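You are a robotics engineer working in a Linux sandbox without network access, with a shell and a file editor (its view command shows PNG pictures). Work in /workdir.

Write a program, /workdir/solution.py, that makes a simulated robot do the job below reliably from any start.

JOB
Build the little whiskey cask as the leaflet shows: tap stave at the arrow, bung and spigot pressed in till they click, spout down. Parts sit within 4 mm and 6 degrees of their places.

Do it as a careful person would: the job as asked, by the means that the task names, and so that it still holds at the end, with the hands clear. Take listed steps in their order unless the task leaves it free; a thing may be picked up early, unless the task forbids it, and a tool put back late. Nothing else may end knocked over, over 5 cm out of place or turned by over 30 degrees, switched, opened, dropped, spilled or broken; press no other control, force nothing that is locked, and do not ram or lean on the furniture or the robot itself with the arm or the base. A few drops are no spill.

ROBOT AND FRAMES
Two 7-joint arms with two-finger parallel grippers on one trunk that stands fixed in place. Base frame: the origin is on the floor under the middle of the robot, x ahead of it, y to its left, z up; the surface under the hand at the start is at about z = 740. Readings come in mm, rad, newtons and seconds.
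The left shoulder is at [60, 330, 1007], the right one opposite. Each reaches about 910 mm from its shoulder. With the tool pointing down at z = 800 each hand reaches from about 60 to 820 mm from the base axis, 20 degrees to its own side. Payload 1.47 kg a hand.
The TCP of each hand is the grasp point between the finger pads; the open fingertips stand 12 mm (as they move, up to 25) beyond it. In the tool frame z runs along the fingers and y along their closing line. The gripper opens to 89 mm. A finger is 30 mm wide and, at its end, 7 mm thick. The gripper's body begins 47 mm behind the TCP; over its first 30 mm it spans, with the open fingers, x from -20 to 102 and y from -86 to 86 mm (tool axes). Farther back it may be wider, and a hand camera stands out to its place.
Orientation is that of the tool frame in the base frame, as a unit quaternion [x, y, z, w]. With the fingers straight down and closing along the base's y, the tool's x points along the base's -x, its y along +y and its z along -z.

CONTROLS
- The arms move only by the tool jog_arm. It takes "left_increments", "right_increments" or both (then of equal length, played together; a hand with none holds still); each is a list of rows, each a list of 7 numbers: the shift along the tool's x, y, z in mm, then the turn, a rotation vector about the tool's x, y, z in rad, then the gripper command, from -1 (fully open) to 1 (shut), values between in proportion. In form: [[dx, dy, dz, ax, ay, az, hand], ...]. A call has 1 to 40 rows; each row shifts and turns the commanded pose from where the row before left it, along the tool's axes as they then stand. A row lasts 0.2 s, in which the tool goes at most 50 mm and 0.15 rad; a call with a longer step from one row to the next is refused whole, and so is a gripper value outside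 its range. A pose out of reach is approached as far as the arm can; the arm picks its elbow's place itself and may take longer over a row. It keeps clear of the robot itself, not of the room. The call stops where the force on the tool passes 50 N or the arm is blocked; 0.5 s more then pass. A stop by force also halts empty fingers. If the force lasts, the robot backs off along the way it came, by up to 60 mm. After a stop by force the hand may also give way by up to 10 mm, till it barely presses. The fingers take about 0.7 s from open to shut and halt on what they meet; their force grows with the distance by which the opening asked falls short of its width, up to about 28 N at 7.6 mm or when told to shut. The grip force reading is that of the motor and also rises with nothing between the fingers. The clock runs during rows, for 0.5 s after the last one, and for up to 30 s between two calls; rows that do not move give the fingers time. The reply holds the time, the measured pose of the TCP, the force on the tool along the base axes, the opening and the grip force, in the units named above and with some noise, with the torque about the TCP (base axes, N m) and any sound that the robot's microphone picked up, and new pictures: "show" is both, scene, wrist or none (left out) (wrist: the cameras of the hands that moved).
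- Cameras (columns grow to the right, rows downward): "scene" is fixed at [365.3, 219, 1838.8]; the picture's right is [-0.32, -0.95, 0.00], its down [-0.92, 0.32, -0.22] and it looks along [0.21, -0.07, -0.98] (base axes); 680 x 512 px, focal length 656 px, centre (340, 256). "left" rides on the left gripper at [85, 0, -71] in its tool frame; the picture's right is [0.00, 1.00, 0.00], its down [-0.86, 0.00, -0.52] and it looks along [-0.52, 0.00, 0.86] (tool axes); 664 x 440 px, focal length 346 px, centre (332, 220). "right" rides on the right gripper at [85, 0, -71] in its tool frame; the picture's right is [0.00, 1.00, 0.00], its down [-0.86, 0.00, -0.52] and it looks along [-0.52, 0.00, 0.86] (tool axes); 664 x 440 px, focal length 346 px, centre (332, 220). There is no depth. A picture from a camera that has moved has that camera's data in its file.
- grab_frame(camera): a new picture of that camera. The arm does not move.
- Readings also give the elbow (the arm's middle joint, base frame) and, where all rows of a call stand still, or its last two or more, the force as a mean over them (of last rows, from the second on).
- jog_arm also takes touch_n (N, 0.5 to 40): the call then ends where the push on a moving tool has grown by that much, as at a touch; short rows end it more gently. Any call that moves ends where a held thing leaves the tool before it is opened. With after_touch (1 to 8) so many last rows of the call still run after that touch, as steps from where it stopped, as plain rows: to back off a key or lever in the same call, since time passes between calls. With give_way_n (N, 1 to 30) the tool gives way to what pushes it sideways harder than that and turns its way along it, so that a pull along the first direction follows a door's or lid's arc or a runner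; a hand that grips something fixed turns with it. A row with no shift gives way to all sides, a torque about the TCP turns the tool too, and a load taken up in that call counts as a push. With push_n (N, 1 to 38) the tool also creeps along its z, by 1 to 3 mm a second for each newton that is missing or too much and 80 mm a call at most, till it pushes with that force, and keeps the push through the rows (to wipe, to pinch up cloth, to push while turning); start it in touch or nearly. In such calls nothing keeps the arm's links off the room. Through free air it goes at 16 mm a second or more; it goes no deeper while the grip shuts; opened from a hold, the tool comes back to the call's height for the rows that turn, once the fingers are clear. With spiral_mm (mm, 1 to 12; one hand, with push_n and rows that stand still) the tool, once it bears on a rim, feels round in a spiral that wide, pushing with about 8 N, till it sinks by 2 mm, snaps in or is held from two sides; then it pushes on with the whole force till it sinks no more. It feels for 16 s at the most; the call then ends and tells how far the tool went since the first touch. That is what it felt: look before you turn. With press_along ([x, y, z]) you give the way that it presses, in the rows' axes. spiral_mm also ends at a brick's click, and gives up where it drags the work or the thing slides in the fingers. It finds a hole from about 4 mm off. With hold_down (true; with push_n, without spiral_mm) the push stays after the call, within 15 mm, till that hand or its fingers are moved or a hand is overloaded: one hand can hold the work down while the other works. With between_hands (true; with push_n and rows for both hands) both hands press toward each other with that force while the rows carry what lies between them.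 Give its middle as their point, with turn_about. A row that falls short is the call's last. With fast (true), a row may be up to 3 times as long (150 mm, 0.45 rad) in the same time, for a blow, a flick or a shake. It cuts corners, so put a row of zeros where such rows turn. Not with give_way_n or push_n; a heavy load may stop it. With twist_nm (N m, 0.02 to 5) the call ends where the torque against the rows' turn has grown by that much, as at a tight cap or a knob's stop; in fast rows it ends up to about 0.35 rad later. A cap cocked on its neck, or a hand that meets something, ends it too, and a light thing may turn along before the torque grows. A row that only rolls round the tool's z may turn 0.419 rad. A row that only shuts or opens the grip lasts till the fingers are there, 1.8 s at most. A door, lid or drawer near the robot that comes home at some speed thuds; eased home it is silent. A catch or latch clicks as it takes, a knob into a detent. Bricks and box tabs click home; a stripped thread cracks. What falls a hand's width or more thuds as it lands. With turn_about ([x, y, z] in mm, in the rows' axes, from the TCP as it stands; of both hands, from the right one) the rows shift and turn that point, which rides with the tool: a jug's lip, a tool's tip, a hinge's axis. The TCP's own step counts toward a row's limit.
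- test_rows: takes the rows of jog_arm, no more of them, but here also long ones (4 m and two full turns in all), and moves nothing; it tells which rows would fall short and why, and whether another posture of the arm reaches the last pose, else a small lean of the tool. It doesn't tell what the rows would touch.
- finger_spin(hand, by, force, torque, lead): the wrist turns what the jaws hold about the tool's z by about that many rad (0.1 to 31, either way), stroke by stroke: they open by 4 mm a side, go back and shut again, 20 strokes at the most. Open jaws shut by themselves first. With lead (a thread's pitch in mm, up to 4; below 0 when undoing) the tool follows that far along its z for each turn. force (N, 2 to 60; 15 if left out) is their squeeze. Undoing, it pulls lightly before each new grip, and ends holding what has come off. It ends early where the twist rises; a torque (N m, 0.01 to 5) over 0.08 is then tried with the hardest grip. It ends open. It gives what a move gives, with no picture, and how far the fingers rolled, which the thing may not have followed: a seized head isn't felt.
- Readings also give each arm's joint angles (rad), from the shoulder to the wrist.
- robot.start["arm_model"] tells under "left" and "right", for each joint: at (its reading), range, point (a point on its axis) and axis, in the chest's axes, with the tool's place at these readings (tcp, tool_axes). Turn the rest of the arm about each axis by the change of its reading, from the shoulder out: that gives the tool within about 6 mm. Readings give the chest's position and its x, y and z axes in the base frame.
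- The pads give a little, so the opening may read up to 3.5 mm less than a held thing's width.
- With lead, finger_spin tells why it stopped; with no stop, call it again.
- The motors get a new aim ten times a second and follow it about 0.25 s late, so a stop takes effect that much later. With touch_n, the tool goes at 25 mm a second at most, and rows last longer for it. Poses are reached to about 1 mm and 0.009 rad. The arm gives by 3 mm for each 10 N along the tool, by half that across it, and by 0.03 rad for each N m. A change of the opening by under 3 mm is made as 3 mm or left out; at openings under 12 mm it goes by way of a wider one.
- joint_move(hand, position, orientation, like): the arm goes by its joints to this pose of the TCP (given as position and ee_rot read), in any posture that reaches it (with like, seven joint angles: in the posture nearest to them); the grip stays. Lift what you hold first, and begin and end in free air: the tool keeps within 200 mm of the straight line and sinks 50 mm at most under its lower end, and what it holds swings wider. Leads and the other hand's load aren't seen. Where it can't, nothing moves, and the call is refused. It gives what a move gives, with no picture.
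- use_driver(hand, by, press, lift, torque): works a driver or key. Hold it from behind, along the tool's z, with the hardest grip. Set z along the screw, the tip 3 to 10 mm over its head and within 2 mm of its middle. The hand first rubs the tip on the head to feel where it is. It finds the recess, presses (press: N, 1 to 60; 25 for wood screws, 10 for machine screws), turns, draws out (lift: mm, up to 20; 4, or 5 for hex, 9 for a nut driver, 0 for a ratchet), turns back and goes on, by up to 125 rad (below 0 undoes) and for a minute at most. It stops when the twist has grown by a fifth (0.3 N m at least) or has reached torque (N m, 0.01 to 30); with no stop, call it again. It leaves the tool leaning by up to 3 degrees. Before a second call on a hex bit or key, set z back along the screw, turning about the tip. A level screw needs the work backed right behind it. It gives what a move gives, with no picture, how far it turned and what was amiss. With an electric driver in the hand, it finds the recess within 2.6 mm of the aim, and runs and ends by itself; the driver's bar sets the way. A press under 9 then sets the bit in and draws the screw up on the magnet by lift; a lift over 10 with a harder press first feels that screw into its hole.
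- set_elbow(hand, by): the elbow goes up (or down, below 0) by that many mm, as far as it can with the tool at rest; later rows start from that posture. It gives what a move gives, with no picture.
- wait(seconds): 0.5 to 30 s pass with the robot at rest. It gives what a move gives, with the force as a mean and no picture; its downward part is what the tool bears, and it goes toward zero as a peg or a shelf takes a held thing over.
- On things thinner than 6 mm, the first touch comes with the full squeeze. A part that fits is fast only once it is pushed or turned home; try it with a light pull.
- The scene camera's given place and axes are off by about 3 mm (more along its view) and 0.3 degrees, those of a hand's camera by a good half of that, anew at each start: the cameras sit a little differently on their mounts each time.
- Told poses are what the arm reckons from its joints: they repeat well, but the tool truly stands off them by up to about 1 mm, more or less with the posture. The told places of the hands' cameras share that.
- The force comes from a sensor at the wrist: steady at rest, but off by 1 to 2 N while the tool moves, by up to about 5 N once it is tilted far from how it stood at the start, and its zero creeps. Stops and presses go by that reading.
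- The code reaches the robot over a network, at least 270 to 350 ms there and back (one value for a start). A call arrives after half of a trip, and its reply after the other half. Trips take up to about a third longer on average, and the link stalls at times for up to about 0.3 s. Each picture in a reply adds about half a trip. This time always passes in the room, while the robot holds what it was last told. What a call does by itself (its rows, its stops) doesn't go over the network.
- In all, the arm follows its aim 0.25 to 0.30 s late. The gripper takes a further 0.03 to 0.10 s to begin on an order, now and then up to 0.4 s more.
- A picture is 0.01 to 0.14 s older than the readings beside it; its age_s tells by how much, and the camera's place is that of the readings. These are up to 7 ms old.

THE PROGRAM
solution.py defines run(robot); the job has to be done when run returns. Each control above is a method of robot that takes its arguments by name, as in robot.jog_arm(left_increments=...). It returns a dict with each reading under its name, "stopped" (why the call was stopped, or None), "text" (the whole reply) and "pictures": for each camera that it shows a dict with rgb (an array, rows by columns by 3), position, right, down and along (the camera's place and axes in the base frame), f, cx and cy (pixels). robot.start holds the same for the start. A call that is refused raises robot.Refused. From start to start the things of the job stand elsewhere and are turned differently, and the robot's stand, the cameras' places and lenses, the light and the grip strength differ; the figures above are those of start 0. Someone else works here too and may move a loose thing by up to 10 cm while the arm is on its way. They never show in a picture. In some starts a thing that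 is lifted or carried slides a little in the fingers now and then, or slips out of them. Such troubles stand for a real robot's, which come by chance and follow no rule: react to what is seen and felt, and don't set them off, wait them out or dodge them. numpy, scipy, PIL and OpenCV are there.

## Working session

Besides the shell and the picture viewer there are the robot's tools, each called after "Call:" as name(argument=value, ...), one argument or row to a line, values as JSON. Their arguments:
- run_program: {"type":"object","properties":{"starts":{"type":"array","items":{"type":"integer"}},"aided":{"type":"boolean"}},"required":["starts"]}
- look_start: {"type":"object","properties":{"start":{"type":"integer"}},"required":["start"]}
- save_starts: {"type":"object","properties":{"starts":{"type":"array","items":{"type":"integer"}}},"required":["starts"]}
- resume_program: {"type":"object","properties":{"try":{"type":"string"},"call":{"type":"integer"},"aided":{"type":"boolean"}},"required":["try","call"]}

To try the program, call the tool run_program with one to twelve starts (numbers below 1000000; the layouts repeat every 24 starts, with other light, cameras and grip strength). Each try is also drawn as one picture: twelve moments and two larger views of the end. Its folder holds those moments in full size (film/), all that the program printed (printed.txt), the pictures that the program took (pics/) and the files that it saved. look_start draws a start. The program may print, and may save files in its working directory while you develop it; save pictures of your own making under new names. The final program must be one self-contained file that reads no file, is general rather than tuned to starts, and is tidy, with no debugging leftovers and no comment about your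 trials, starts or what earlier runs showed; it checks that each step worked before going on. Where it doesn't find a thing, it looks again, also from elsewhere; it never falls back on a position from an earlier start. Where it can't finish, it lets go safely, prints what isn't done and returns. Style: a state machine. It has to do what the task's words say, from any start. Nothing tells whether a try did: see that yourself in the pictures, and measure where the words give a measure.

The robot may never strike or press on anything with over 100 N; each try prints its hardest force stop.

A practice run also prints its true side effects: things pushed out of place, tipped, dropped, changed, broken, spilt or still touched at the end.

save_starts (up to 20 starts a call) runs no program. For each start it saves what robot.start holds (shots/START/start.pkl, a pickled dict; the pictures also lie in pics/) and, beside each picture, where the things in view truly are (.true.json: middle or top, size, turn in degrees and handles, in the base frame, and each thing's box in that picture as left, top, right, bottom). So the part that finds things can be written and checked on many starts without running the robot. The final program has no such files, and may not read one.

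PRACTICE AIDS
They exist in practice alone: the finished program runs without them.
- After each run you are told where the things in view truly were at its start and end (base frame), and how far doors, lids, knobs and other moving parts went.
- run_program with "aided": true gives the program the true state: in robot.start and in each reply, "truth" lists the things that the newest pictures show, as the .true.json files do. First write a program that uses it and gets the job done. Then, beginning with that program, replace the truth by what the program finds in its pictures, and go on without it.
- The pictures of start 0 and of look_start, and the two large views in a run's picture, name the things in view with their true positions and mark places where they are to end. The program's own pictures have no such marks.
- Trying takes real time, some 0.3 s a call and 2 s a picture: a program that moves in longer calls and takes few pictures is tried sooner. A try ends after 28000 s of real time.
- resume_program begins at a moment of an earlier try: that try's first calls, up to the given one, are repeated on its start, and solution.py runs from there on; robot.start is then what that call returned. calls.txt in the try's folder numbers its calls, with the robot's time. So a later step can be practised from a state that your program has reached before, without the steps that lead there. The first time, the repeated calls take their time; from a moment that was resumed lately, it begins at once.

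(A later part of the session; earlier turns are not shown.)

```bash
cd /workdir; cat src/75_plan.py; cat src/40_arm.py
```

```text
# ---------------------------------------------------------------- deciding what to take, how, and where to put it

# How a thing may be set down to be taken anew: its turn about x, and what speaks against that.
# Stood aslant on its rim, a head lies down with its knob up, and a bung on its side.
STANCES = {"stave": [(0, 0), (np.pi / 2, 4), (-np.pi / 2, 4)],
           "hoop": [(0, 3)],
           "head": [(0, 3), (1.3, 7), (-1.3, 7)],
           "bung": [(np.pi / 2, 2), (-np.pi / 2, 2), (2.0, 4), (-2.0, 4)],
           "spigot": [(np.pi / 2, 7), (-np.pi / 2, 7)]}
SPINS = [turn(2, k * np.pi / 6) for k in range(12)]
# Where the spigot can be set with its spout in a hole: in the holder's ring, or at either end of a socket of the rack.
SEATS = {"holder": [pose((0, -28, 29.6)) @ spin @ pose(19.4 * X) for spin in SPINS],
         "rack": [pose((x, y, 29)) @ spin @ pose(30.7 * X) for x, y in SOCKETS for spin in SPINS[3::6]]}
TIPPED = pose((8.4, 0, -13)) @ turn(1, 0.96)  # from such a seat in a socket, its shank sinks in


class Planner(Bench):
    """Plans on what is known of the bench, and moves nothing."""

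    @property
    def due(self):
        """The leaflet's first step that is still to do, or None."""
        return next((step for step in range(len(STEPS)) if step not in self.built), None)

    def usual_arm(self, kind):
        return self.right if kind.family in ("hoop", "head") else self.left

    def ways_in(self, step, tool):
        """The ways into a step's place with the tool so on the part: a cost, and the part's poses from free air on."""
        place, family = self.place(step), KINDS[STEPS[step]].family
        if family == "stave":
            # Leaning in on the way down, about its foot, it takes less of the arm's reach.
            low, foot = place @ pose((0, 7, 22)), pose(-62.5 * Z)
            return [(2 * lean, [low @ pose((0, 55 * lean, 128)) @ foot @ turn(0, lean) @ inv(foot), low, place])
                    for lean in (0, 0.14, 0.28)]
        if family == "spigot":
            return [(0, [place @ pose(start) for start in ((-45, 0, 25), (-24, 0, 0), (0, 0, 0))])]
        # The fingertips have to stay above the staves, or the head's knob.
        tips = apply(tool, grid((-15.6, 15.6), (-9, 9), [fingertip(10)]))[:, 2].min()
        floor = STAVE_TOPS - PLACES[step][2, 3] if family == "hoop" else 0
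        end = shifted(place, max(0, floor + 1.5 - tips) * Z)
        return [(0, [shifted(end @ spin, 35 * Z), end @ spin]) for spin in SPINS]

    def free_spots(self, arm, thing):
        """Places on the bench near the arm that will need the thing, with their cost and the room round them."""
        points = thinned(np.concatenate([self.strays] + [other.dots for other in self.things if other is not thing]), 7)
        usual = self.usual_arm(thing.kind)
        home = np.array([410, np.sign(usual.chain.shoulder[1]) * (270 if arm is usual else 90)])
        places = grid(np.arange(FRONTMOST, 620, 20), np.arange(-380, LEFTMOST, 20))
        gaps = np.minimum(cKDTree(points[:, :2]).query(places)[0], norm(places - self.stand[:2, 3]) - 90)
        tall = points[points[:, 2] > TABLE + 55, :2]
        wide = np.minimum(gaps, cKDTree(tall).query(places)[0] - 45) if len(tall) else gaps
        costs = norm(places - home) / 200 + 25 / np.clip(wide, 1, 90) + 1e3 * (wide < 36)
        spots = []
        for k in np.argsort(costs):
            if costs[k] < 3 and len(spots) < 6 and all(norm(places[k] - place) > 55 for place, _, _ in spots):
                spots.append((places[k], costs[k], gaps[k]))
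        return spots

    def at_rest(self, kind, t):
        """How a thing comes to lie that is let go at a pose."""
        racked = "rack" in self.fixed and np.abs(apply(inv(self.fixed["rack"].pose), t[:3, 3])[:2]).max() < 110
        return Thing(kind, t @ TIPPED if kind.family == "spigot" and racked else t)

    def seats(self, spigot):
        """Some free seats from which the spigot can be taken to its place."""
        arm, seats = self.usual_arm(spigot.kind), []
        every = [base.pose @ seat for name, base in self.fixed.items() for seat in SEATS.get(name, [])]
        for seat in sorted(every, key=lambda t: -min(arm.chain.slack(t @ turn(0, np.pi)), 120)
                           - norm((t - self.stand)[:2, 3]) / 3):
            free = all(norm(other.dots - seat[:3, 3]).min() > 45 for other in self.loose if other is not spigot)
            if free and len(seats) < 5 and sum(apart(seat, other)[1] < 0.7 for other in seats) < 2:
                room = self.room(arm, [spigot], alone=True)
                seats += [seat] * bool(self.grasp_for(arm, self.at_rest(spigot.kind, seat), room, True, [], 7))
        return seats

    def ways_down(self, arm, thing):
        """The same for setting a thing down where it can be taken anew."""
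        family = thing.kind.family
        ways = [(2, [shifted(seat, 45 * Z), seat]) for seat in self.seats(thing)] if family == "spigot" else []
        for (place, cost, gap), (angle, extra) in itertools.product(self.free_spots(arm, thing), STANCES[family]):
            corners = apply(turn(0, angle), thing.kind.shape.corners)
            if gap > norm(corners[:, :2]).max() + 10 and not (angle and thing.laid):
                goals = [pose(np.r_[place, TABLE - corners[:, 2].min()]) @ spin @ turn(0, angle) for spin in SPINS]
                ways += [(cost + extra, [shifted(goal, 45 * Z), goal]) for goal in goals]
        return ways

    def best_way(self, arm, room, tool, width, ways):
        """The cheapest of the ways that the arm can go with the tool so on its load: cost, first posture and poses."""
        best = np.inf, None, None
        for extra, poses in sorted(ways, key=lambda way: way[0]):
            tools = [t @ tool for t in poses] + [backed(poses[-1] @ tool, 50)]
            if extra + 0.3 < best[0] and tools[-1][2, 2] < -0.2 and arm.chain.slack(np.array(tools)).min() > 2:
                gap = min(room.body(t, width + 12, 14) for t in tools)
                if gap > 2 and room.fingers(tools[-2], width + 12, width, 1) > -1.5:
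                    q, cost = arm.posture(room, tools[0], tools[1:], near=0.05)
                    best = min(best, (cost + extra + 4 / gap - 0.33, q, poses), key=lambda option: option[0])
        return best

    def at_hand(self, thing):
        """Whether setting the thing down anew could bring nothing."""
        arm = self.usual_arm(thing.kind)
        upright = thing.tilt < 0.06 and abs(thing.skin[:, 2].min() - TABLE) < 3
        within_reach = norm((thing.middle - arm.chain.shoulder)[:2]) < 520
        return upright and within_reach and norm((thing.middle - self.stand[:3, 3])[:2]) > 140

    def grasp_for(self, arm, thing, room, due, down, ceiling):
        """The best grasp to put a thing in its place, if it is due, or else to set it down by one of those ways."""
        step, kind = self.due, thing.kind
        one_neighbour = kind.family == "stave" and (step - 1) % 8 in self.built and (step + 1) % 8 not in self.built
        aside = -2.0 if one_neighbour else 0.0

        def finish(grasp):
            tool, cost = squared(kind, grasp.pose), np.inf
            if grasp.final and due:
                cost = self.best_way(arm, room, tool, grasp.width, self.ways_in(step, tool))[0]
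            grasp.final = cost < np.inf
            return cost if grasp.final else self.best_way(arm, room, tool, grasp.width, down)[0]

        balked = 6.0 * sum(norm(thing.middle - middle) < 10 for middle in self.balks)
        grasps = [grasp for grasp in grasps_of(kind, aside) if down or grasp.final and due]
        best = best_grasp(arm, thing, grasps, room, finish, ceiling - balked)
        if best is not None:
            best.cost += balked
        return best

    def plan_any_grasp(self, arm, thing, due, ceiling=np.inf):
        return self.plan_grasp(arm, thing, due, ceiling)

    def plan_grasp(self, arm, thing, due, ceiling=FAIR):
        down = [] if self.at_hand(thing) else self.ways_down(arm, thing)
        return self.grasp_for(arm, thing, self.room(arm, [thing], alone=True), due, down, ceiling)

    def plan_poke(self, arm, targets):
        """How best to push the shut fingertips on one of the targets (cost, point, direction).

        Gives the posture 30 mm short of it, the tool's pose at it, and the direction; or None.
        """
        room, options = self.room(arm, alone=not arm.other.busy), []
        for (extra, point, way), lean, spin, roll in itertools.product(targets, rad([0, 14, 28, 42, 56, 72, 86]),
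                                                                       SPINS, SPINS[::3]):
            r = frame(way, Z + 0.01 * X) @ (spin @ turn(1, lean) @ roll)[:3, :3]
            tool = pose(point, r) @ pose(-np.sign((way @ r).round(2)) * (14.6, 6, fingertip(0)))
            start = shifted(tool, -30 * way)
            if (lean or spin is SPINS[0] or spin is SPINS[1]) and r[2, 2] < -0.3 and arm.chain.slack(start) > 0:
                gap = min(room.body(t, 0) for t in (tool, start))
                if gap > 6 and room.fingers(shifted(tool, -7 * way), 0) > 3:
                    q, cost = arm.posture(room, start, [shifted(tool, 15 * way)], near=0.05)
                    if q is not None:
                        options.append((cost + extra + 3 * lean + 20 / gap + arm.shuns(tool), q, tool, way))
        for _, q, tool, way in sorted(options, key=lambda option: option[0])[:12]:
            if not arm.other.busy or arm.route(room, q) is not None:
                return q, tool, way
        return None

    def plan_hold(self, arm):
        """A poke that holds the cask down by its bung or head, or else stands behind it as a stop."""
        targets = [(0, apply(self.built[BUNG_STEP].pose, 15 * Z), -Z)]
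        targets += [(1.5, point, -Z) for point in apply(self.place(HEAD_STEP), ring(40, 14, 8))]
        return self.plan_poke(arm, targets + [(5, apply(self.place(IRON_STEP), (-60.5, 0, 6)), self.stand[:3, 0])])

    def plan_any_slide(self, arm, thing, due, rival=None):
        return self.plan_slide(arm, thing, due, rival, -np.inf)

    def plan_slide(self, arm, thing, due, rival=None, gain=25.0):
        """The best slide toward where the thing can be taken, unless another thing has one already."""
        def grasp_after(moved):
            kept, thing.pose = thing.pose, moved.pose
            grasp = self.plan_grasp(arm, thing, due)
            thing.pose = kept
            return grasp

        lying = abs(thing.pose[2, 2]) < 0.4 if thing.kind.family == "stave" else thing.tilt < 0.3
        if not (lying or thing.kind.size < 100) or rival is not None:
            return None
        return best_slide(arm, thing, grasps_of(thing.kind), self.room(arm, [thing], alone=True), grasp_after, gain)

    def hemmed_in(self):
        """The loose things that could no longer be taken once the cask stands."""
        cask = [Thing(KINDS[STEPS[step]], self.place(step)) for step in range(8)]
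        return [thing for thing in self.loose if thing.kind.name != "tap stave" and thing.kind.family != "spigot"
                and norm((thing.middle - self.stand[:3, 3])[:2]) < 230
                and not any(best_grasp(arm, thing, grasps_of(thing.kind),
                                       self.room(arm, [thing], cask, alone=True), lambda grasp: 0, 9)
                            for arm in (self.usual_arm(thing.kind), self.usual_arm(thing.kind).other))]

    def candidates(self):
        """Rounds of (planner, thing, whether it is due) to try in turn, till one of a round has a plan."""
        wanted, staves = self.all_of(STEPS[self.due]) or self.suspects, self.all_of("stave")
        leaning = [stave for stave in staves if not propped_by(stave, self.fixed.values())
                   and propped_by(stave, [t for t in self.things if t is not stave])]
        leaners = {stave: [other for other in leaning if other is not stave and norm(other.middle - stave.middle) < 130
                           and not propped_by(other, [t for t in self.things if t not in (stave, other)])]
                   for stave in staves}
        free = [thing for thing in wanted if not leaners.get(thing)]
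        upon = [other for thing in wanted for other in leaners.get(thing, []) if other not in wanted]
        near = [other for other in self.loose
                if other not in wanted and any(norm(other.middle - t.middle) < 150 for t in wanted)]
        rounds = [(self.plan_grasp, self.hemmed_in() if not self.built else []),
                  (self.plan_grasp, free), (self.plan_grasp, upon),
                  (self.plan_grasp, [thing for thing in wanted if thing not in free]),
                  (self.plan_slide, wanted), (self.plan_grasp, near), (self.plan_any_grasp, wanted),
                  (self.plan_slide, near), (self.plan_any_grasp, near), (self.plan_any_slide, wanted)]
        return [[(planner, thing, thing.kind.name == STEPS[self.due]) for thing in things]
                for planner, things in rounds]

    def next_move(self):
        """The arm, the thing, its planner and the plan for what comes next; or None."""
        for options in self.candidates():
            for usual in (True, False):
                best = None
                for planner, thing, due in sorted(options, key=lambda option: option[1].tilt):
                    arm = self.usual_arm(thing.kind) if usual else self.usual_arm(thing.kind).other
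                    plan = functools.partial(planner, arm, thing, due)
                    action = plan(best[3].cost) if best else plan()
                    best = (arm, thing, plan, action) if action else best
                if best:
                    return best
        return None


# ---------------------------------------------------------------- the arm's geometry

UPPER_ARM, FOREARM, WRIST = np.array([[52.5, 0, 293], [-77.5, 0, 342.5], [-76, 0, 246.8]])
LOWEST = np.array([-3.054, -2.024, -3.054, 0.4, -3.054, -1.658, -3.054])
HIGHEST = np.array([3.054, 2.059, 3.054, 3.159, 3.054, 3.106, 3.054])
HALF_TURN = about(2, np.pi)
CAMERA = pose((85, 0, -71), frame((-0.5175, 0, 0.8557), Y))
WIDE = 89.0


class Chain:
    """Forward and inverse kinematics of one arm, in the joint readings' own signs."""

    def __init__(self, side, reading):
        self.signs = np.array([-1, 1, -1, 1, -1, 1, -1]) if side == "left" else np.ones(7)
        self.shoulder = np.array(reading["chest position"], float) + (60, 330 if side == "left" else -330, 0)

    def links(self, q):
        """The seven joints' frames and the places of elbow, wrist and TCP."""
        q = np.asarray(q) * self.signs
        frames = list(itertools.accumulate((about(2 - k % 2, q[..., k]) for k in range(7)), np.matmul))
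        elbow = self.shoulder + frames[2] @ UPPER_ARM
        wrist = elbow + frames[3] @ FOREARM
        return frames, elbow, wrist, wrist + frames[5] @ WRIST

    def tool(self, q):
        frames, _, _, tcp = self.links(q)
        return pose(tcp, frames[6] @ HALF_TURN)

    def balls(self, q, hand=False):
        """Centres and radii of balls that cover the arm from the elbow to the back of the gripper, or with the hand."""
        frames, elbow, wrist, tcp = self.links(q)
        bend = elbow + frames[3] @ (FOREARM * (1, 0, 0.3))
        flange = tcp - 165 * frames[5][..., 2]
        knuckle = tcp - 255 * frames[5][..., 2]
        centres = [self.shoulder + (elbow - self.shoulder) * 0.7, elbow, (elbow + bend) / 2, knuckle,
                   (knuckle + flange) / 2, flange]
        centres += [bend + (wrist - bend) * k / 4 for k in range(5)] + [tcp - 60 * frames[5][..., 2]] * hand
        return np.stack(centres, axis=-2), np.array([75, 80, 75, 56, 50, 48, 68, 64, 68, 74, 72.0] + [118] * hand)

    def follow(self, q, t):
        """The posture that the least motion from q gives for a nearby tool pose, or None."""
        for _ in range(6):
            frames, elbow, wrist, tcp = self.links(q)
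            miss = offset(pose(tcp, frames[6] @ HALF_TURN), t) * (1, 1, 1, 300, 300, 300)
            if norm(miss) < 0.5:
                return q if self.leeway(q) > 0.06 else None
            axes = np.array([f[:, 2 - k % 2] for k, f in enumerate(frames)]) * self.signs[:, None]
            slope = np.c_[np.cross(axes, tcp - np.array([self.shoulder] * 3 + [elbow, wrist, wrist, tcp])), 300 * axes]
            q = q + slope @ np.linalg.solve(slope.T @ slope + 25 * np.eye(6), miss)
        return None

    def leeway(self, q):
        return np.minimum(q - LOWEST, HIGHEST - q).min(-1)

    def slack(self, t):
        """By how much the arm could reach farther than to the tool poses."""
        way = t[..., :3, 3] - WRIST[2] * t[..., :3, 2] - self.shoulder
        along = np.sum(way * t[..., :3, 2], axis=-1)
        aside = norm(way - along[..., None] * t[..., :3, 2])
        return norm(UPPER_ARM) + norm(FOREARM) - np.hypot(along, aside + WRIST[0])

    def postures(self, t):
        """The postures that put the tool at t, the handiest first, and how awkward each is."""
        roll = np.linspace(-2.95, 2.95, 150)
        hand = t[:3, :3] @ HALF_TURN @ about(2, -roll)
        reach = t[:3, 3] - self.shoulder - hand @ WRIST
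        upper, fore = norm(UPPER_ARM), norm(FOREARM)
        cosine = (norm(reach) ** 2 - upper ** 2 - fore ** 2) / (2 * upper * fore)
        k = np.abs(cosine) < 1
        roll, hand, way, bend = roll[k], hand[k], unit(reach[k]), 0.3998 + np.arccos(cosine[k])
        local = unit(about(1, -bend) @ UPPER_ARM + FOREARM)
        pivot = hand[:, :, 1]
        side = way - pivot * np.sum(way * pivot, axis=1, keepdims=True)
        along = local[:, 2:] / (norm(side)[:, None] + 1e-9)
        found = []
        for branch in (1, -1):
            z = along * unit(side) + branch * np.sqrt(np.clip(1 - along ** 2, 0, 1)) * np.cross(pivot, unit(side))
            x = (way - local[:, 2:] * z) / local[:, :1]
            lower = np.stack([x, np.cross(z, x), z], axis=-1)
            top, end = lower @ about(1, -bend), lower.transpose(0, 2, 1) @ hand
            for s in (1, -1):
                found.append(np.stack([np.arctan2(s * top[:, 1, 2], s * top[:, 0, 2]),
                                       s * np.arccos(np.clip(top[:, 2, 2], -1, 1)),
                                       np.arctan2(s * top[:, 2, 1], -s * top[:, 2, 0]), bend,
                                       np.arctan2(-end[:, 0, 1], end[:, 1, 1]),
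                                       np.arctan2(-end[:, 2, 0], end[:, 2, 2]), roll], axis=1)[np.abs(along[:, 0]) < 1])
        q = np.concatenate(found) * self.signs
        q = q[(self.leeway(q) > 0.12) & (np.abs(q[:, 0]) < 2.0) & (np.abs(q[:, 2]) < 2.0)]
        cost = self.awkwardness(q)
        order = np.argsort(cost)
        return q[order], cost[order]

    def awkwardness(self, q):
        """Twisted arms, low elbows, joints near their ends and a nearly straight wrist all count."""
        elbow = self.links(q)[1]
        return (0.3 * q[..., 2] ** 2 + 0.3 * q[..., 4] ** 2 + np.clip(1200 - elbow[..., 2], 0, None) / 150
                + 8 * np.clip(0.4 - self.leeway(q), 0, None) + 3 * np.clip(0.45 - np.abs(q[..., 5]), 0, None)
                + 0.1 * np.abs(q[..., 6]))


def fingertip(width):
    """How far the fingertips stand beyond the TCP."""
    return np.sqrt(57 ** 2 - (width / 2 - 8.3) ** 2) - 32


def both_sides(boxes):
    boxes = np.array(boxes, float)
    return np.concatenate([boxes, np.sort(boxes * np.array([1, -1, 1])[:, None], axis=2)]).transpose(0, 2, 1)


def finger_boxes(width, closed=None):
    """Low and high corners of boxes round the fingers, all the way from one opening to a smaller one."""
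    closed = width if closed is None else closed
    inner, outer, tip, back = closed / 2, width / 2, fingertip(closed), fingertip(width)
    return both_sides([[(-15.6, 15.6), (inner, outer + 7), (back - 40, tip)],
                       [(-8, 8), (inner + 2, outer + 13), (back - 45, tip - 9)],
                       [(-12, 12), (inner + 1, outer + 18), (back - 57, tip - 37)]])


def body_boxes(width):
    """The same for the fingers' links, the gripper's body and the camera."""
    tip, span = fingertip(width), 51.5 + 0.39 * width
    links = both_sides([[(-16, 16), (width / 2, (span + width / 2 + 18) / 2), (-90, tip - 52)],
                        [(-16, 16), (width / 2, span), (-95, -27 - 0.33 * width)]])
    return np.concatenate([links, np.array([[(-26, 26), (-51, 51), (-95, -47)], [(-38, 38), (-51, 51), (-155, -85)],
                                            [(-57, -30), (-18, 18), (-119, -79)], [(68, 112), (-17, 17), (-102, -62)],
                                            [(30, 85), (-10, 10), (-130, -80)]]).transpose(0, 2, 1)])


def box_quads(boxes):
    rings = np.array([block(*box.T) for box in boxes])
    ahead = np.roll(rings, -1, axis=2)
    sides = np.stack([rings[:, 0], ahead[:, 0], ahead[:, 1], rings[:, 1]], axis=2)
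    return np.concatenate([sides.reshape(-1, 4, 3), rings[:, 1], rings[:, 0, ::-1]])


def box_distance(boxes, t, points, within):
    """The least distance, up to within, of points (3, n) from boxes in the frame t; below 0 inside."""
    local = t[:3, :3].T @ (points - t[:3, 3:])
    inside = (local > boxes[:, 0].min(0)[:, None] - within) & (local < boxes[:, 1].max(0)[:, None] + within)
    local = local[:, inside[0] & inside[1] & inside[2]]
    out = np.abs(local[:, None] - boxes.mean(1).T[..., None]) - (boxes[:, 1] - boxes[:, 0]).T[..., None] / 2
    most = np.maximum(np.maximum(out[0], out[1]), out[2])
    near = most < within
    return np.min(norm(np.maximum(out[:, near], 0).T) + np.minimum(most[near], 0), initial=within)


class Room:
    """Everything that a hand, its load and its arm have to keep clear of: the bench, things, points and balls."""

    def __init__(self, things, points, balls):
        self.things, self.points, self.balls = things, points, balls
        self.tree = cKDTree(np.concatenate([points] + [thing.dots for thing in things]), balanced_tree=False)
        self.patches = {}

    def fine(self):
        return np.concatenate([self.points] + [thing.skin for thing in self.things]).T.copy()

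    def patch(self, point, radius, fine=False):
        """The points (3, n) within the radius of a point, and some more."""
        centre, radius = np.round(point / 40) * 40, np.ceil(radius / 20) * 20 + 35
        key = (*centre, radius, fine)
        if key not in self.patches:
            if len(self.patches) > 300:
                self.patches.clear()
            self.patches[key] = (self.fine[:, np.square(self.fine - centre[:, None]).sum(0) < radius ** 2] if fine else
                                 self.tree.data[self.tree.query_ball_point(centre, radius)].T.copy())
        return self.patches[key]

    def distance(self, boxes, t, within, fine=False, floor=TABLE):
        middle, half = boxes.mean(1), (boxes[:, 1] - boxes[:, 0]) / 2
        centres, radii = self.balls
        out = np.maximum(0, np.abs(apply(inv(t), centres)[:, None] - middle) - half)
        least = min(within, (norm(out).min(1) - radii).min(),
                    (apply(t, middle)[:, 2] - half @ np.abs(t[2, :3])).min() - floor)
        low, high = boxes[:, 0].min(0), boxes[:, 1].max(0)
        points = self.patch(apply(t, (low + high) / 2), norm(high - low) / 2 + within, fine)
        return min(least, box_distance(boxes, t, points, max(least, 0.0)))

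    def fingers(self, t, width, closed=None, within=6.0):
        """The fingers' clearance; they may brush the bench."""
        return self.distance(finger_boxes(width, closed), t, within, fine=True, floor=TABLE - 1.5)

    def body(self, t, width, within=25.0):
        return self.distance(body_boxes(width), t, within) - 2

    def arm(self, chain, q):
        centres, radii = chain.balls(q)
        least = np.minimum(self.tree.query(centres, distance_upper_bound=130)[0], centres[..., 2] - TABLE)
        least = np.minimum(least, (norm(centres[..., None, :] - self.balls[0]) - self.balls[1]).min(-1))
        return (least - radii).min(-1)

    def load(self, t, held, within=25.0):
        return self.distance(held.kind.box[None], t @ held.pose, within) if held else within

    def sight(self, eye, target):
        """Whether nothing stands in the line of sight, short of the target itself."""
        ray = target + unit(eye - target) * np.arange(35, norm(eye - target), 6)[:, None]
        return (self.tree.query(ray, distance_upper_bound=8)[0].min() > 7
                and (norm(ray[:, None] - self.balls[0]) > self.balls[1]).all())

    def whole(self, chain, q, width, held):
        """The clearance of arm, hand and load in a posture, up to 23 mm."""
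        t = chain.tool(q)
        return min(self.arm(chain, q), self.body(t, width), self.load(t, held),
                   self.distance(finger_boxes(width), t, 25.0))

    def relief(self):
        """How high things stand over the bench, in cells of 2 mm."""
        heights = np.zeros((750, 750), np.float32)
        cells = np.clip(np.round((self.fine[:2] + [[0], [750]]) / 2).astype(int), 0, 749)
        np.maximum.at(heights, tuple(cells), self.fine[2] - TABLE)
        return cv2.morphologyEx(heights, cv2.MORPH_CLOSE, np.ones((5, 5), np.uint8))

    def buried(self, points):
        """How far the points lie under the tops of the things there."""
        cells = np.clip(np.round((points[..., :2] + (0, 750)) / 2).astype(int), 0, 749)
        return self.relief[cells[..., 0], cells[..., 1]] + TABLE - points[..., 2]


def line(a, b, stride=45.0, swing=0.14):
    """Poses in even steps on the straight way from a to b, without a."""
    step = offset(a, b)
    count = int(np.ceil(max(norm(step[:3]) / stride, norm(step[3:]) / swing, 1e-6)))
    return [nudged(a, step * k / count) for k in range(1, count + 1)]


def backed(t, by):
    """The tool drawn back along its own axis."""
    return t @ pose(-by * Z)
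```

```bash
cd /workdir; ls runs | tail -5; ls runs/030* | head -30; cat dev/debug.py | head -120; cat tmp/pv.py tmp/st.py
```

```text
030_start487
030_start488
030_start489
030_start490
030_start491
runs/030_start480:
calls.txt
film
film.png
pics
printed.txt
solution.py

runs/030_start481:
calls.txt
film
film.png
pics
printed.txt
solution.py

runs/030_start482:
calls.txt
film
film.png
pics
printed.txt
solution.py

runs/030_start483:
calls.txt
film
film.png
pics
printed.txt
# ---- development hooks (not part of the final program)
import os, pickle, sys, time, traceback
np.set_printoptions(precision=2, suppress=True, linewidth=200)
LOG = open("log.txt", "w", buffering=1)
DBG = dict(calls=0, n=0, job=None, t0=time.time())
CONF = eval(open("/workdir/dev/conf.txt").read())
import builtins; _print = builtins.print
def log(*a): _print("[%d]" % DBG["calls"], *a, file=LOG)
def deg(step): return (np.array(step) * [1, 1, 1, 57.3, 57.3, 57.3]).round(1)
def overlay(tag, views, things):
    ims = []
    for v in views[-4:]:
        im = cv2.resize((255 * (v.rgb[..., ::-1] / 255.) ** .7).astype(np.uint8), None, fx=2, fy=2, interpolation=cv2.INTER_CUBIC)
        for n, th in enumerate(things):
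            k, w = v.shown_edges(th.kind.shape, th.pose)
            for p in (v.project(apply(th.pose, th.kind.shape.points[k])) + .5) * 2 - .5:
                cv2.circle(im, tuple(np.round(p).astype(int).tolist()), 1, [(0, 255, 0), (255, 0, 255), (255, 255, 0)][n % 3], -1)
        u = np.clip(v.project(things[0].middle) * 2 - 280, 0, v.size * 2 - 560).astype(int)
        ims.append(im[u[1]:u[1] + 560, u[0]:u[0] + 560])
    name = "d%03d_%s.jpg" % (DBG["calls"], tag.replace(" ", "_"))
    cv2.imwrite(name, np.hstack(ims))
def wrap(cls, name):
    def deco(f):
        old = getattr(cls, name)
        setattr(cls, name, lambda self, *a, **k: f(old, self, *a, **k))
    return deco
@wrap(View, "__init__")
def _(old, self, picture, *a, **k):
    old(self, picture, *a, **k); self.rgb = picture["rgb"]
@wrap(Arm, "snap")
def _(old, self):
    DBG["calls"] += 1; v = old(self); v.call = DBG["calls"]
    pickle.dump(dict(lens=(v.f, *(v.centre + 0.5)), told=v.told, pose=v.pose, tool=self.tool, width=self.width, screens=v.screens, side=self.side,
                     held=self.held and (self.held.kind.name, self.held.pose), png=cv2.imencode(".png", v.rgb)[1]), open("v%03d.pkl" % DBG["calls"], "wb"))
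    return v
def terr(thing):
    T = [t for t in DBG.get("truth", []) if thing.kind.family in t["name"].split()]
    if not T: return ""
    t = min(T, key=lambda t: norm(thing.middle - t["centre"]))
    return "ERR %s" % (thing.middle - t["centre"]).round(1)
class Spy:
    def __init__(self, robot): self.r = robot
    def __getattr__(self, n): return getattr(self.r, n)
    def grab_frame(self, **k):
        r = self.r.grab_frame(**k)
        if "truth" in r: DBG["truth"] = r["truth"] + [t for t in DBG.get("new", []) if not any(u["name"] == t["name"] and norm(np.subtract(u["centre"], t["centre"])) < 15 for u in r["truth"])]; DBG["new"] = r["truth"]
        return r
@wrap(Arm, "call")
def _(old, self, control, **k):
    r = old(self, control, **k)
    DBG["calls"] += 1
    extra = ["%s=%s" % (k, r[k]) for k in r if k.startswith(("heard", "the ", "stops so"))]
    log("  ", self.side[0], control[:4], len(k.get(self.side + "_increments", [])), "T" if "touch_n" in k else "", self.tool[:3, 3].round(1), "w", self.width, "F", self.force, "t", r["t"],
        *(["STOP", "touch" if "as much as was asked" in r["stopped"] else r["stopped"].split("): ")[-1][:60]] if r["stopped"] else []), *extra)
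    return r
@wrap(Arm, "feel")
def _(old, self, *a, **k):
    left = old(self, *a, **k); log("feel left %.1f" % left); return left
@wrap(Bench, "refit")
def _(old, self, thing, views, *a, **k):
    before = thing.pose; ok = old(self, thing, views, *a, **k)
    log("refit", thing.kind.name, ok, "%.2f" % thing.score, thing.middle.round(1), "tilt %.1f" % np.degrees(thing.tilt), deg(offset(before, thing.pose)), terr(thing))
    if len(views) < 5: overlay("refit", views, [thing])
    return ok
@wrap(Bench, "check_load")
def _(old, self, arm, views):
    before = arm.held.pose
    try: old(self, arm, views)
    finally:
        log("load %.2f" % arm.held.score, deg(offset(before, arm.held.pose)), terr(arm.load)); overlay("load", views, [arm.load])
@wrap(Bench, "set_up_camera")
def _(old, self, arm, views):
    t = old(self, arm, views); log("camera", arm.side, deg(offset(SAME, arm.mount) * [1, 1, 1, 10, 10, 10]), "told", deg(offset(CAMERA, arm.camera)), "stand", t[:3, 3], np.degrees(bearing(t[:3, 0]))); return t
@wrap(Bench, "find_loose")
def _(old, self, views):
    m = old(self, views); log("missing", m, "strays", len(self.strays))
    for t in self.things: log("  ", t.kind.name, "%.2f" % t.score, t.middle.round(), "tilt %.0f" % np.degrees(t.tilt))
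    return m
@wrap(Bench, "recheck")
def _(old, self, thing, views, *a):
    before = thing.pose; ok = old(self, thing, views, *a)
    if not ok or np.dot(apart(before, thing.pose), (1, 60)) > 1.5:
        log("recheck", thing.kind.name, ok, thing.middle.round(), deg(offset(before, thing.pose)))
        if not ok: overlay("recheck", views, [thing])
    return ok
@wrap(Bench, "move_stand")
def _(old, self, t):
    log("stand moved", deg(offset(self.stand, t))); old(self, t)
@wrap(Job, "sighted")
def _(old, self, shape, t, views, *a, **k):
    m = old(self, shape, t, views, *a, **k); log("sighted", m is not SAME, deg(offset(t, m @ t))); return m
@wrap(Job, "confirm")
def _(old, self, step, thing, *a, **k):
    ok = False
    try: r = old(self, step, thing, *a, **k); ok = True; return r
    finally: log("CONFIRM", step, "ok" if ok else "BAD", terr(Thing(thing.kind, self.place(step))), "stand", terr(self.fixed["stand"]))
def describe(job):
    a, th = job.action, job.thing
    s = "%s %s %s tilt %.0f cost %.1f " % (job.hand.side, th.kind.name, th.middle.round(), np.degrees(th.tilt), a.cost)
    if isinstance(a, Grasp): return s + "final %d width %.1f open %.1f at %s way %s down %.0f" % (a.final, a.width, a.opening, a.pose[:3, 3].round(1), a.pose[:3, 2], np.degrees(np.arccos(-a.poses[0][2, 2])))
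    return s + "SLIDE %s %s" % ("push" if a.pushed else "drag", deg(offset(th.pose, a.goal)))
@wrap(Job, "take")
def _(old, self): log("TAKE", describe(self)); return old(self)
@wrap(Job, "slide")
def _(old, self): log("TAKE", describe(self)); return old(self)
@wrap(Job, "hold_cask")
def _(old, self, arm):
    if CONF.get("poke") and arm.other.held: return False
    ok = old(self, arm); log("hold", arm.side, ok); return ok
@wrap(Job, "poke")
def _(old, self, arm, q, tool, way):
    log("poke", arm.side, tool[:3, 3].round(), "along", tool[:3, 2], "way", way); return old(self, arm, q, tool, way)
@wrap(Job, "seek")
def _(old, self, thing, views):
    log("PRINT seek", thing.kind.name); return old(self, thing, views)
def print(*a): log("PRINT", *a); _print(*a)
KEEP = ("bounds", "side", "strays", "surveys", "calibrated", "moves", "troubles", "home")
def dump(job, state):
    pack = lambda t: (t.kind.name, t.pose, t.score)
    d = {k: getattr(job, k) for k in KEEP}; d["bounds"] = None; d["hand"] = job.hand.side; d["final"] = getattr(job.action, "final", None); d["reading"] = {k: v for k, v in job.left.reading.items() if k not in ("pictures", "truth", "heard")}
"""views from the pics folder of a plain run"""
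from st import *
import json
from PIL import Image
def pics(run):
    return sorted((int(os.path.basename(f).split('_')[0]),f) for f in glob.glob('/workdir/runs/%s/pics/*.json'%run) if 'scene' not in f)
def pview(f):
    c=json.load(open(f));c['rgb']=np.array(Image.open(f[:-4]+'png').convert('RGB'))
    tool=camera_pose(c)@inv(CAMERA)
    v=View(c,SAME,[apply(tool,box_quads(np.concatenate([finger_boxes(WIDE),body_boxes(WIDE)])[:11]))]);v.rgb=c['rgb'];v.name=os.path.basename(f);return v
"""load a dumped state into a dry job"""
from dry import *
def state(run,n):
    r=Fake();j=Job(r);r.job=j;r.state=None
    st,_,d,arms,fixed,loose,built=pickle.load(open('/workdir/runs/%s/state%04d.pkl'%(run,n),'rb'));un=lambda p:Thing(KINDS[p[0]],p[1],p[2])
    j.left.reading.update(d.pop("reading")); j.hand=getattr(j,d.pop("hand")); j.action=Grasp(SAME,0,0,d.pop("final"))
    j.__dict__.update(d); j.home=d.get("home",{12:d.get("bung_home",12 in built),13:13 in built}); j.fixed={p[0]:un(p) for p in fixed}; j.loose=[un(p) for p in loose]; j.built={k:un(p) for k,p in built.items()}
    j.set_bounds()
    for a in (j.left,j.right):
        a.camera,a.mount,a.post,a.aim,a.opening,held,a.held_width=arms[a.side][:7]; a.held=held and un(held)
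    return j,st
def view(run,n):
    d=pickle.load(open('/workdir/runs/%s/v%03d.pkl'%(run,n),'rb'));t=d['told'];rgb=cv2.imdecode(d['png'],1)
    c=d.get('lens') or LENS(run,d['side'])
    v=View(dict(position=t[:3,3],along=t[:3,2],right=t[:3,0],rgb=rgb,f=c[0],cx=c[1],cy=c[2]),inv(t)@d['pose'],[d['screens']]);v.rgb=rgb;v.d=d
    return v
def LENS(run,side):
    import json
    for f in sorted(glob.glob('/workdir/runs/%s/pics/*%s*.json'%(run,side))):
        c=json.load(open(f));return c['f'],c['cx'],c['cy']
def views(run,a,b):
    ns=sorted(int(os.path.basename(f)[1:-4]) for f in glob.glob('/workdir/runs/%s/v*.pkl'%run));return [view(run,n) for n in ns if a<=n<=b]
def states(run): return sorted(int(os.path.basename(f)[5:-4]) for f in glob.glob('/workdir/runs/%s/state*.pkl'%run))
```

```bash
cd /workdir; cut -c1-200 runs/030_start485/printed.txt | head -40; echo; tail -32 runs/030_start485/calls.txt | cut -c1-160; sed -n 120,200p dev/debug.py; ls runs/030_start485/pics | tail -8
```

```text
set_spigot: joint_move was refused: it found no way there; nothing moved
set_spigot: joint_move was refused: it found no way there; nothing moved
set_spigot: joint_move was refused: it found no way there; nothing moved
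set_down: joint_move was refused: it found no way there; nothing moved
unload: joint_move was refused: it found no way there; nothing moved
set_down: joint_move was refused: it found no way there; nothing moved
unload: joint_move was refused: it found no way there; nothing moved
set_down: joint_move was refused: it found no way there; nothing moved
unload: joint_move was refused: it found no way there; nothing moved
set_down: joint_move was refused: it found no way there; nothing moved
unload: joint_move was refused: it found no way there; nothing moved
set_down: joint_move was refused: it found no way there; nothing moved
joint_move was refused: it found no way there; nothing moved
Not done: spigot

864 1460.7 s joint_move
865 1462.8 s joint_move
866 1465.3 s joint_move
867 1467.6 s joint_move
868 1471.3 s jog_arm
869 1472.5 s jog_arm
870 1475.2 s joint_move
871 1477.6 s joint_move
872 1479.5 s joint_move
873 1481.3 s joint_move
874 1483.9 s joint_move
875 1485.6 s jog_arm
876 1486.0 s grab_frame
877 1486.6 s grab_frame
878 1487.2 s grab_frame
879 1489.2 s jog_arm
880 1490.3 s jog_arm
881 1491.4 s jog_arm
882 1491.8 s grab_frame
883 1492.4 s grab_frame
884 1493.7 s jog_arm
885 1494.8 s jog_arm
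886 1496.0 s jog_arm
887 1499.1 s jog_arm
888 1500.8 s jog_arm
889 1506.8 s joint_move
890 1508.6 s joint_move
891 1511.6 s joint_move
892 1514.1 s joint_move
893 1516.6 s jog_arm
894 1549.4 s joint_move
895 1552.2 s joint_move
    d = {k: getattr(job, k) for k in KEEP}; d["bounds"] = None; d["hand"] = job.hand.side; d["final"] = getattr(job.action, "final", None); d["reading"] = {k: v for k, v in job.left.reading.items() if k not in ("pictures", "truth", "heard")}
    arms = {a.side: (a.camera, a.mount, a.post, a.aim, a.opening, a.held and pack(a.held), a.held_width) for a in (job.left, job.right)}
    pickle.dump((state, DBG["calls"], d, arms, [pack(t) for t in job.fixed.values()], [pack(t) for t in job.loose], {k: pack(t) for k, t in job.built.items()}), open("state%04d.pkl" % DBG["calls"], "wb"))
def restore(job, name):
    state, DBG["calls"], d, arms, fixed, loose, built = pickle.load(open(name, "rb"))
    un = lambda p: Thing(KINDS[p[0]], p[1], p[2])
    job.left.reading.update(d.pop("reading")); job.hand = getattr(job, d.pop("hand")); job.action = Grasp(SAME, 0, 0, d.pop("final"))
    if "home" not in d: d["home"] = {12: d.pop("bung_home"), 13: 13 in built}
    job.__dict__.update(d); job.fixed = {p[0]: un(p) for p in fixed}; job.loose = [un(p) for p in loose]; job.built = {k: un(p) for k, p in built.items()}
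    job.set_bounds()
    for a in (job.left, job.right):
        a.camera, a.mount, a.post, a.aim, a.opening, held, a.held_width = arms[a.side]; a.held = held and un(held)
    return state
def run(robot):
    start = robot.start
    if start["t"] < 0.1: CONF["resume"] = None
    if isinstance(CONF.get("resume"), list):
        files = ["/workdir/runs/%s/state%04d.pkl" % r for r in CONF["resume"]]
        CONF["resume"] = min(files, key=lambda f: abs(pickle.load(open(f, "rb"))[2]["reading"]["t"] - start["t"]))
        log("RESUME", CONF["resume"], start["t"])
    real = dict(start)
    if CONF.get("resume"):
        robot.start = start = {**pickle.load(open(CONF["resume"], "rb"))[2]["reading"], "pictures": {s: dict(position=np.zeros(3), along=Z, right=X) for s in ("left", "right")}}
    job, state = Job(Spy(robot)), "survey"
    if CONF.get("resume"): state = restore(job, CONF["resume"]); state = CONF.get("state", state)
    steps = 0
    try:
        if CONF.get("exp"):
            exec(open("/workdir/dev/exp.py").read(), globals()); state = exp(job, robot, real, state) or "done"
        while state != "done" and steps < CONF.get("steps", 9999) and state != CONF.get("until") and len(job.built) < CONF.get("built", 99) and job.troubles < CONF.get("troubles", 99):
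            if state not in ("approach", "take", "slide") and job.calibrated: dump(job, state)
            log("STATE", state, "built", len(job.built), "real %.0f" % (time.time() - DBG["t0"]))
            state = job.step(state); steps += 1
        dump(job, state)
    except Exception:
        log(traceback.format_exc()); _print(traceback.format_exc()[-500:])
    log("END", state, "built", len(job.built), "real %.0f" % (time.time() - DBG["t0"]))
    _print("END", state, "built", len(job.built), "calls", DBG["calls"])
944_right.json
944_right.png
945_left.json
945_left.png
949_right.json
949_right.png
950_left.json
950_left.png
```

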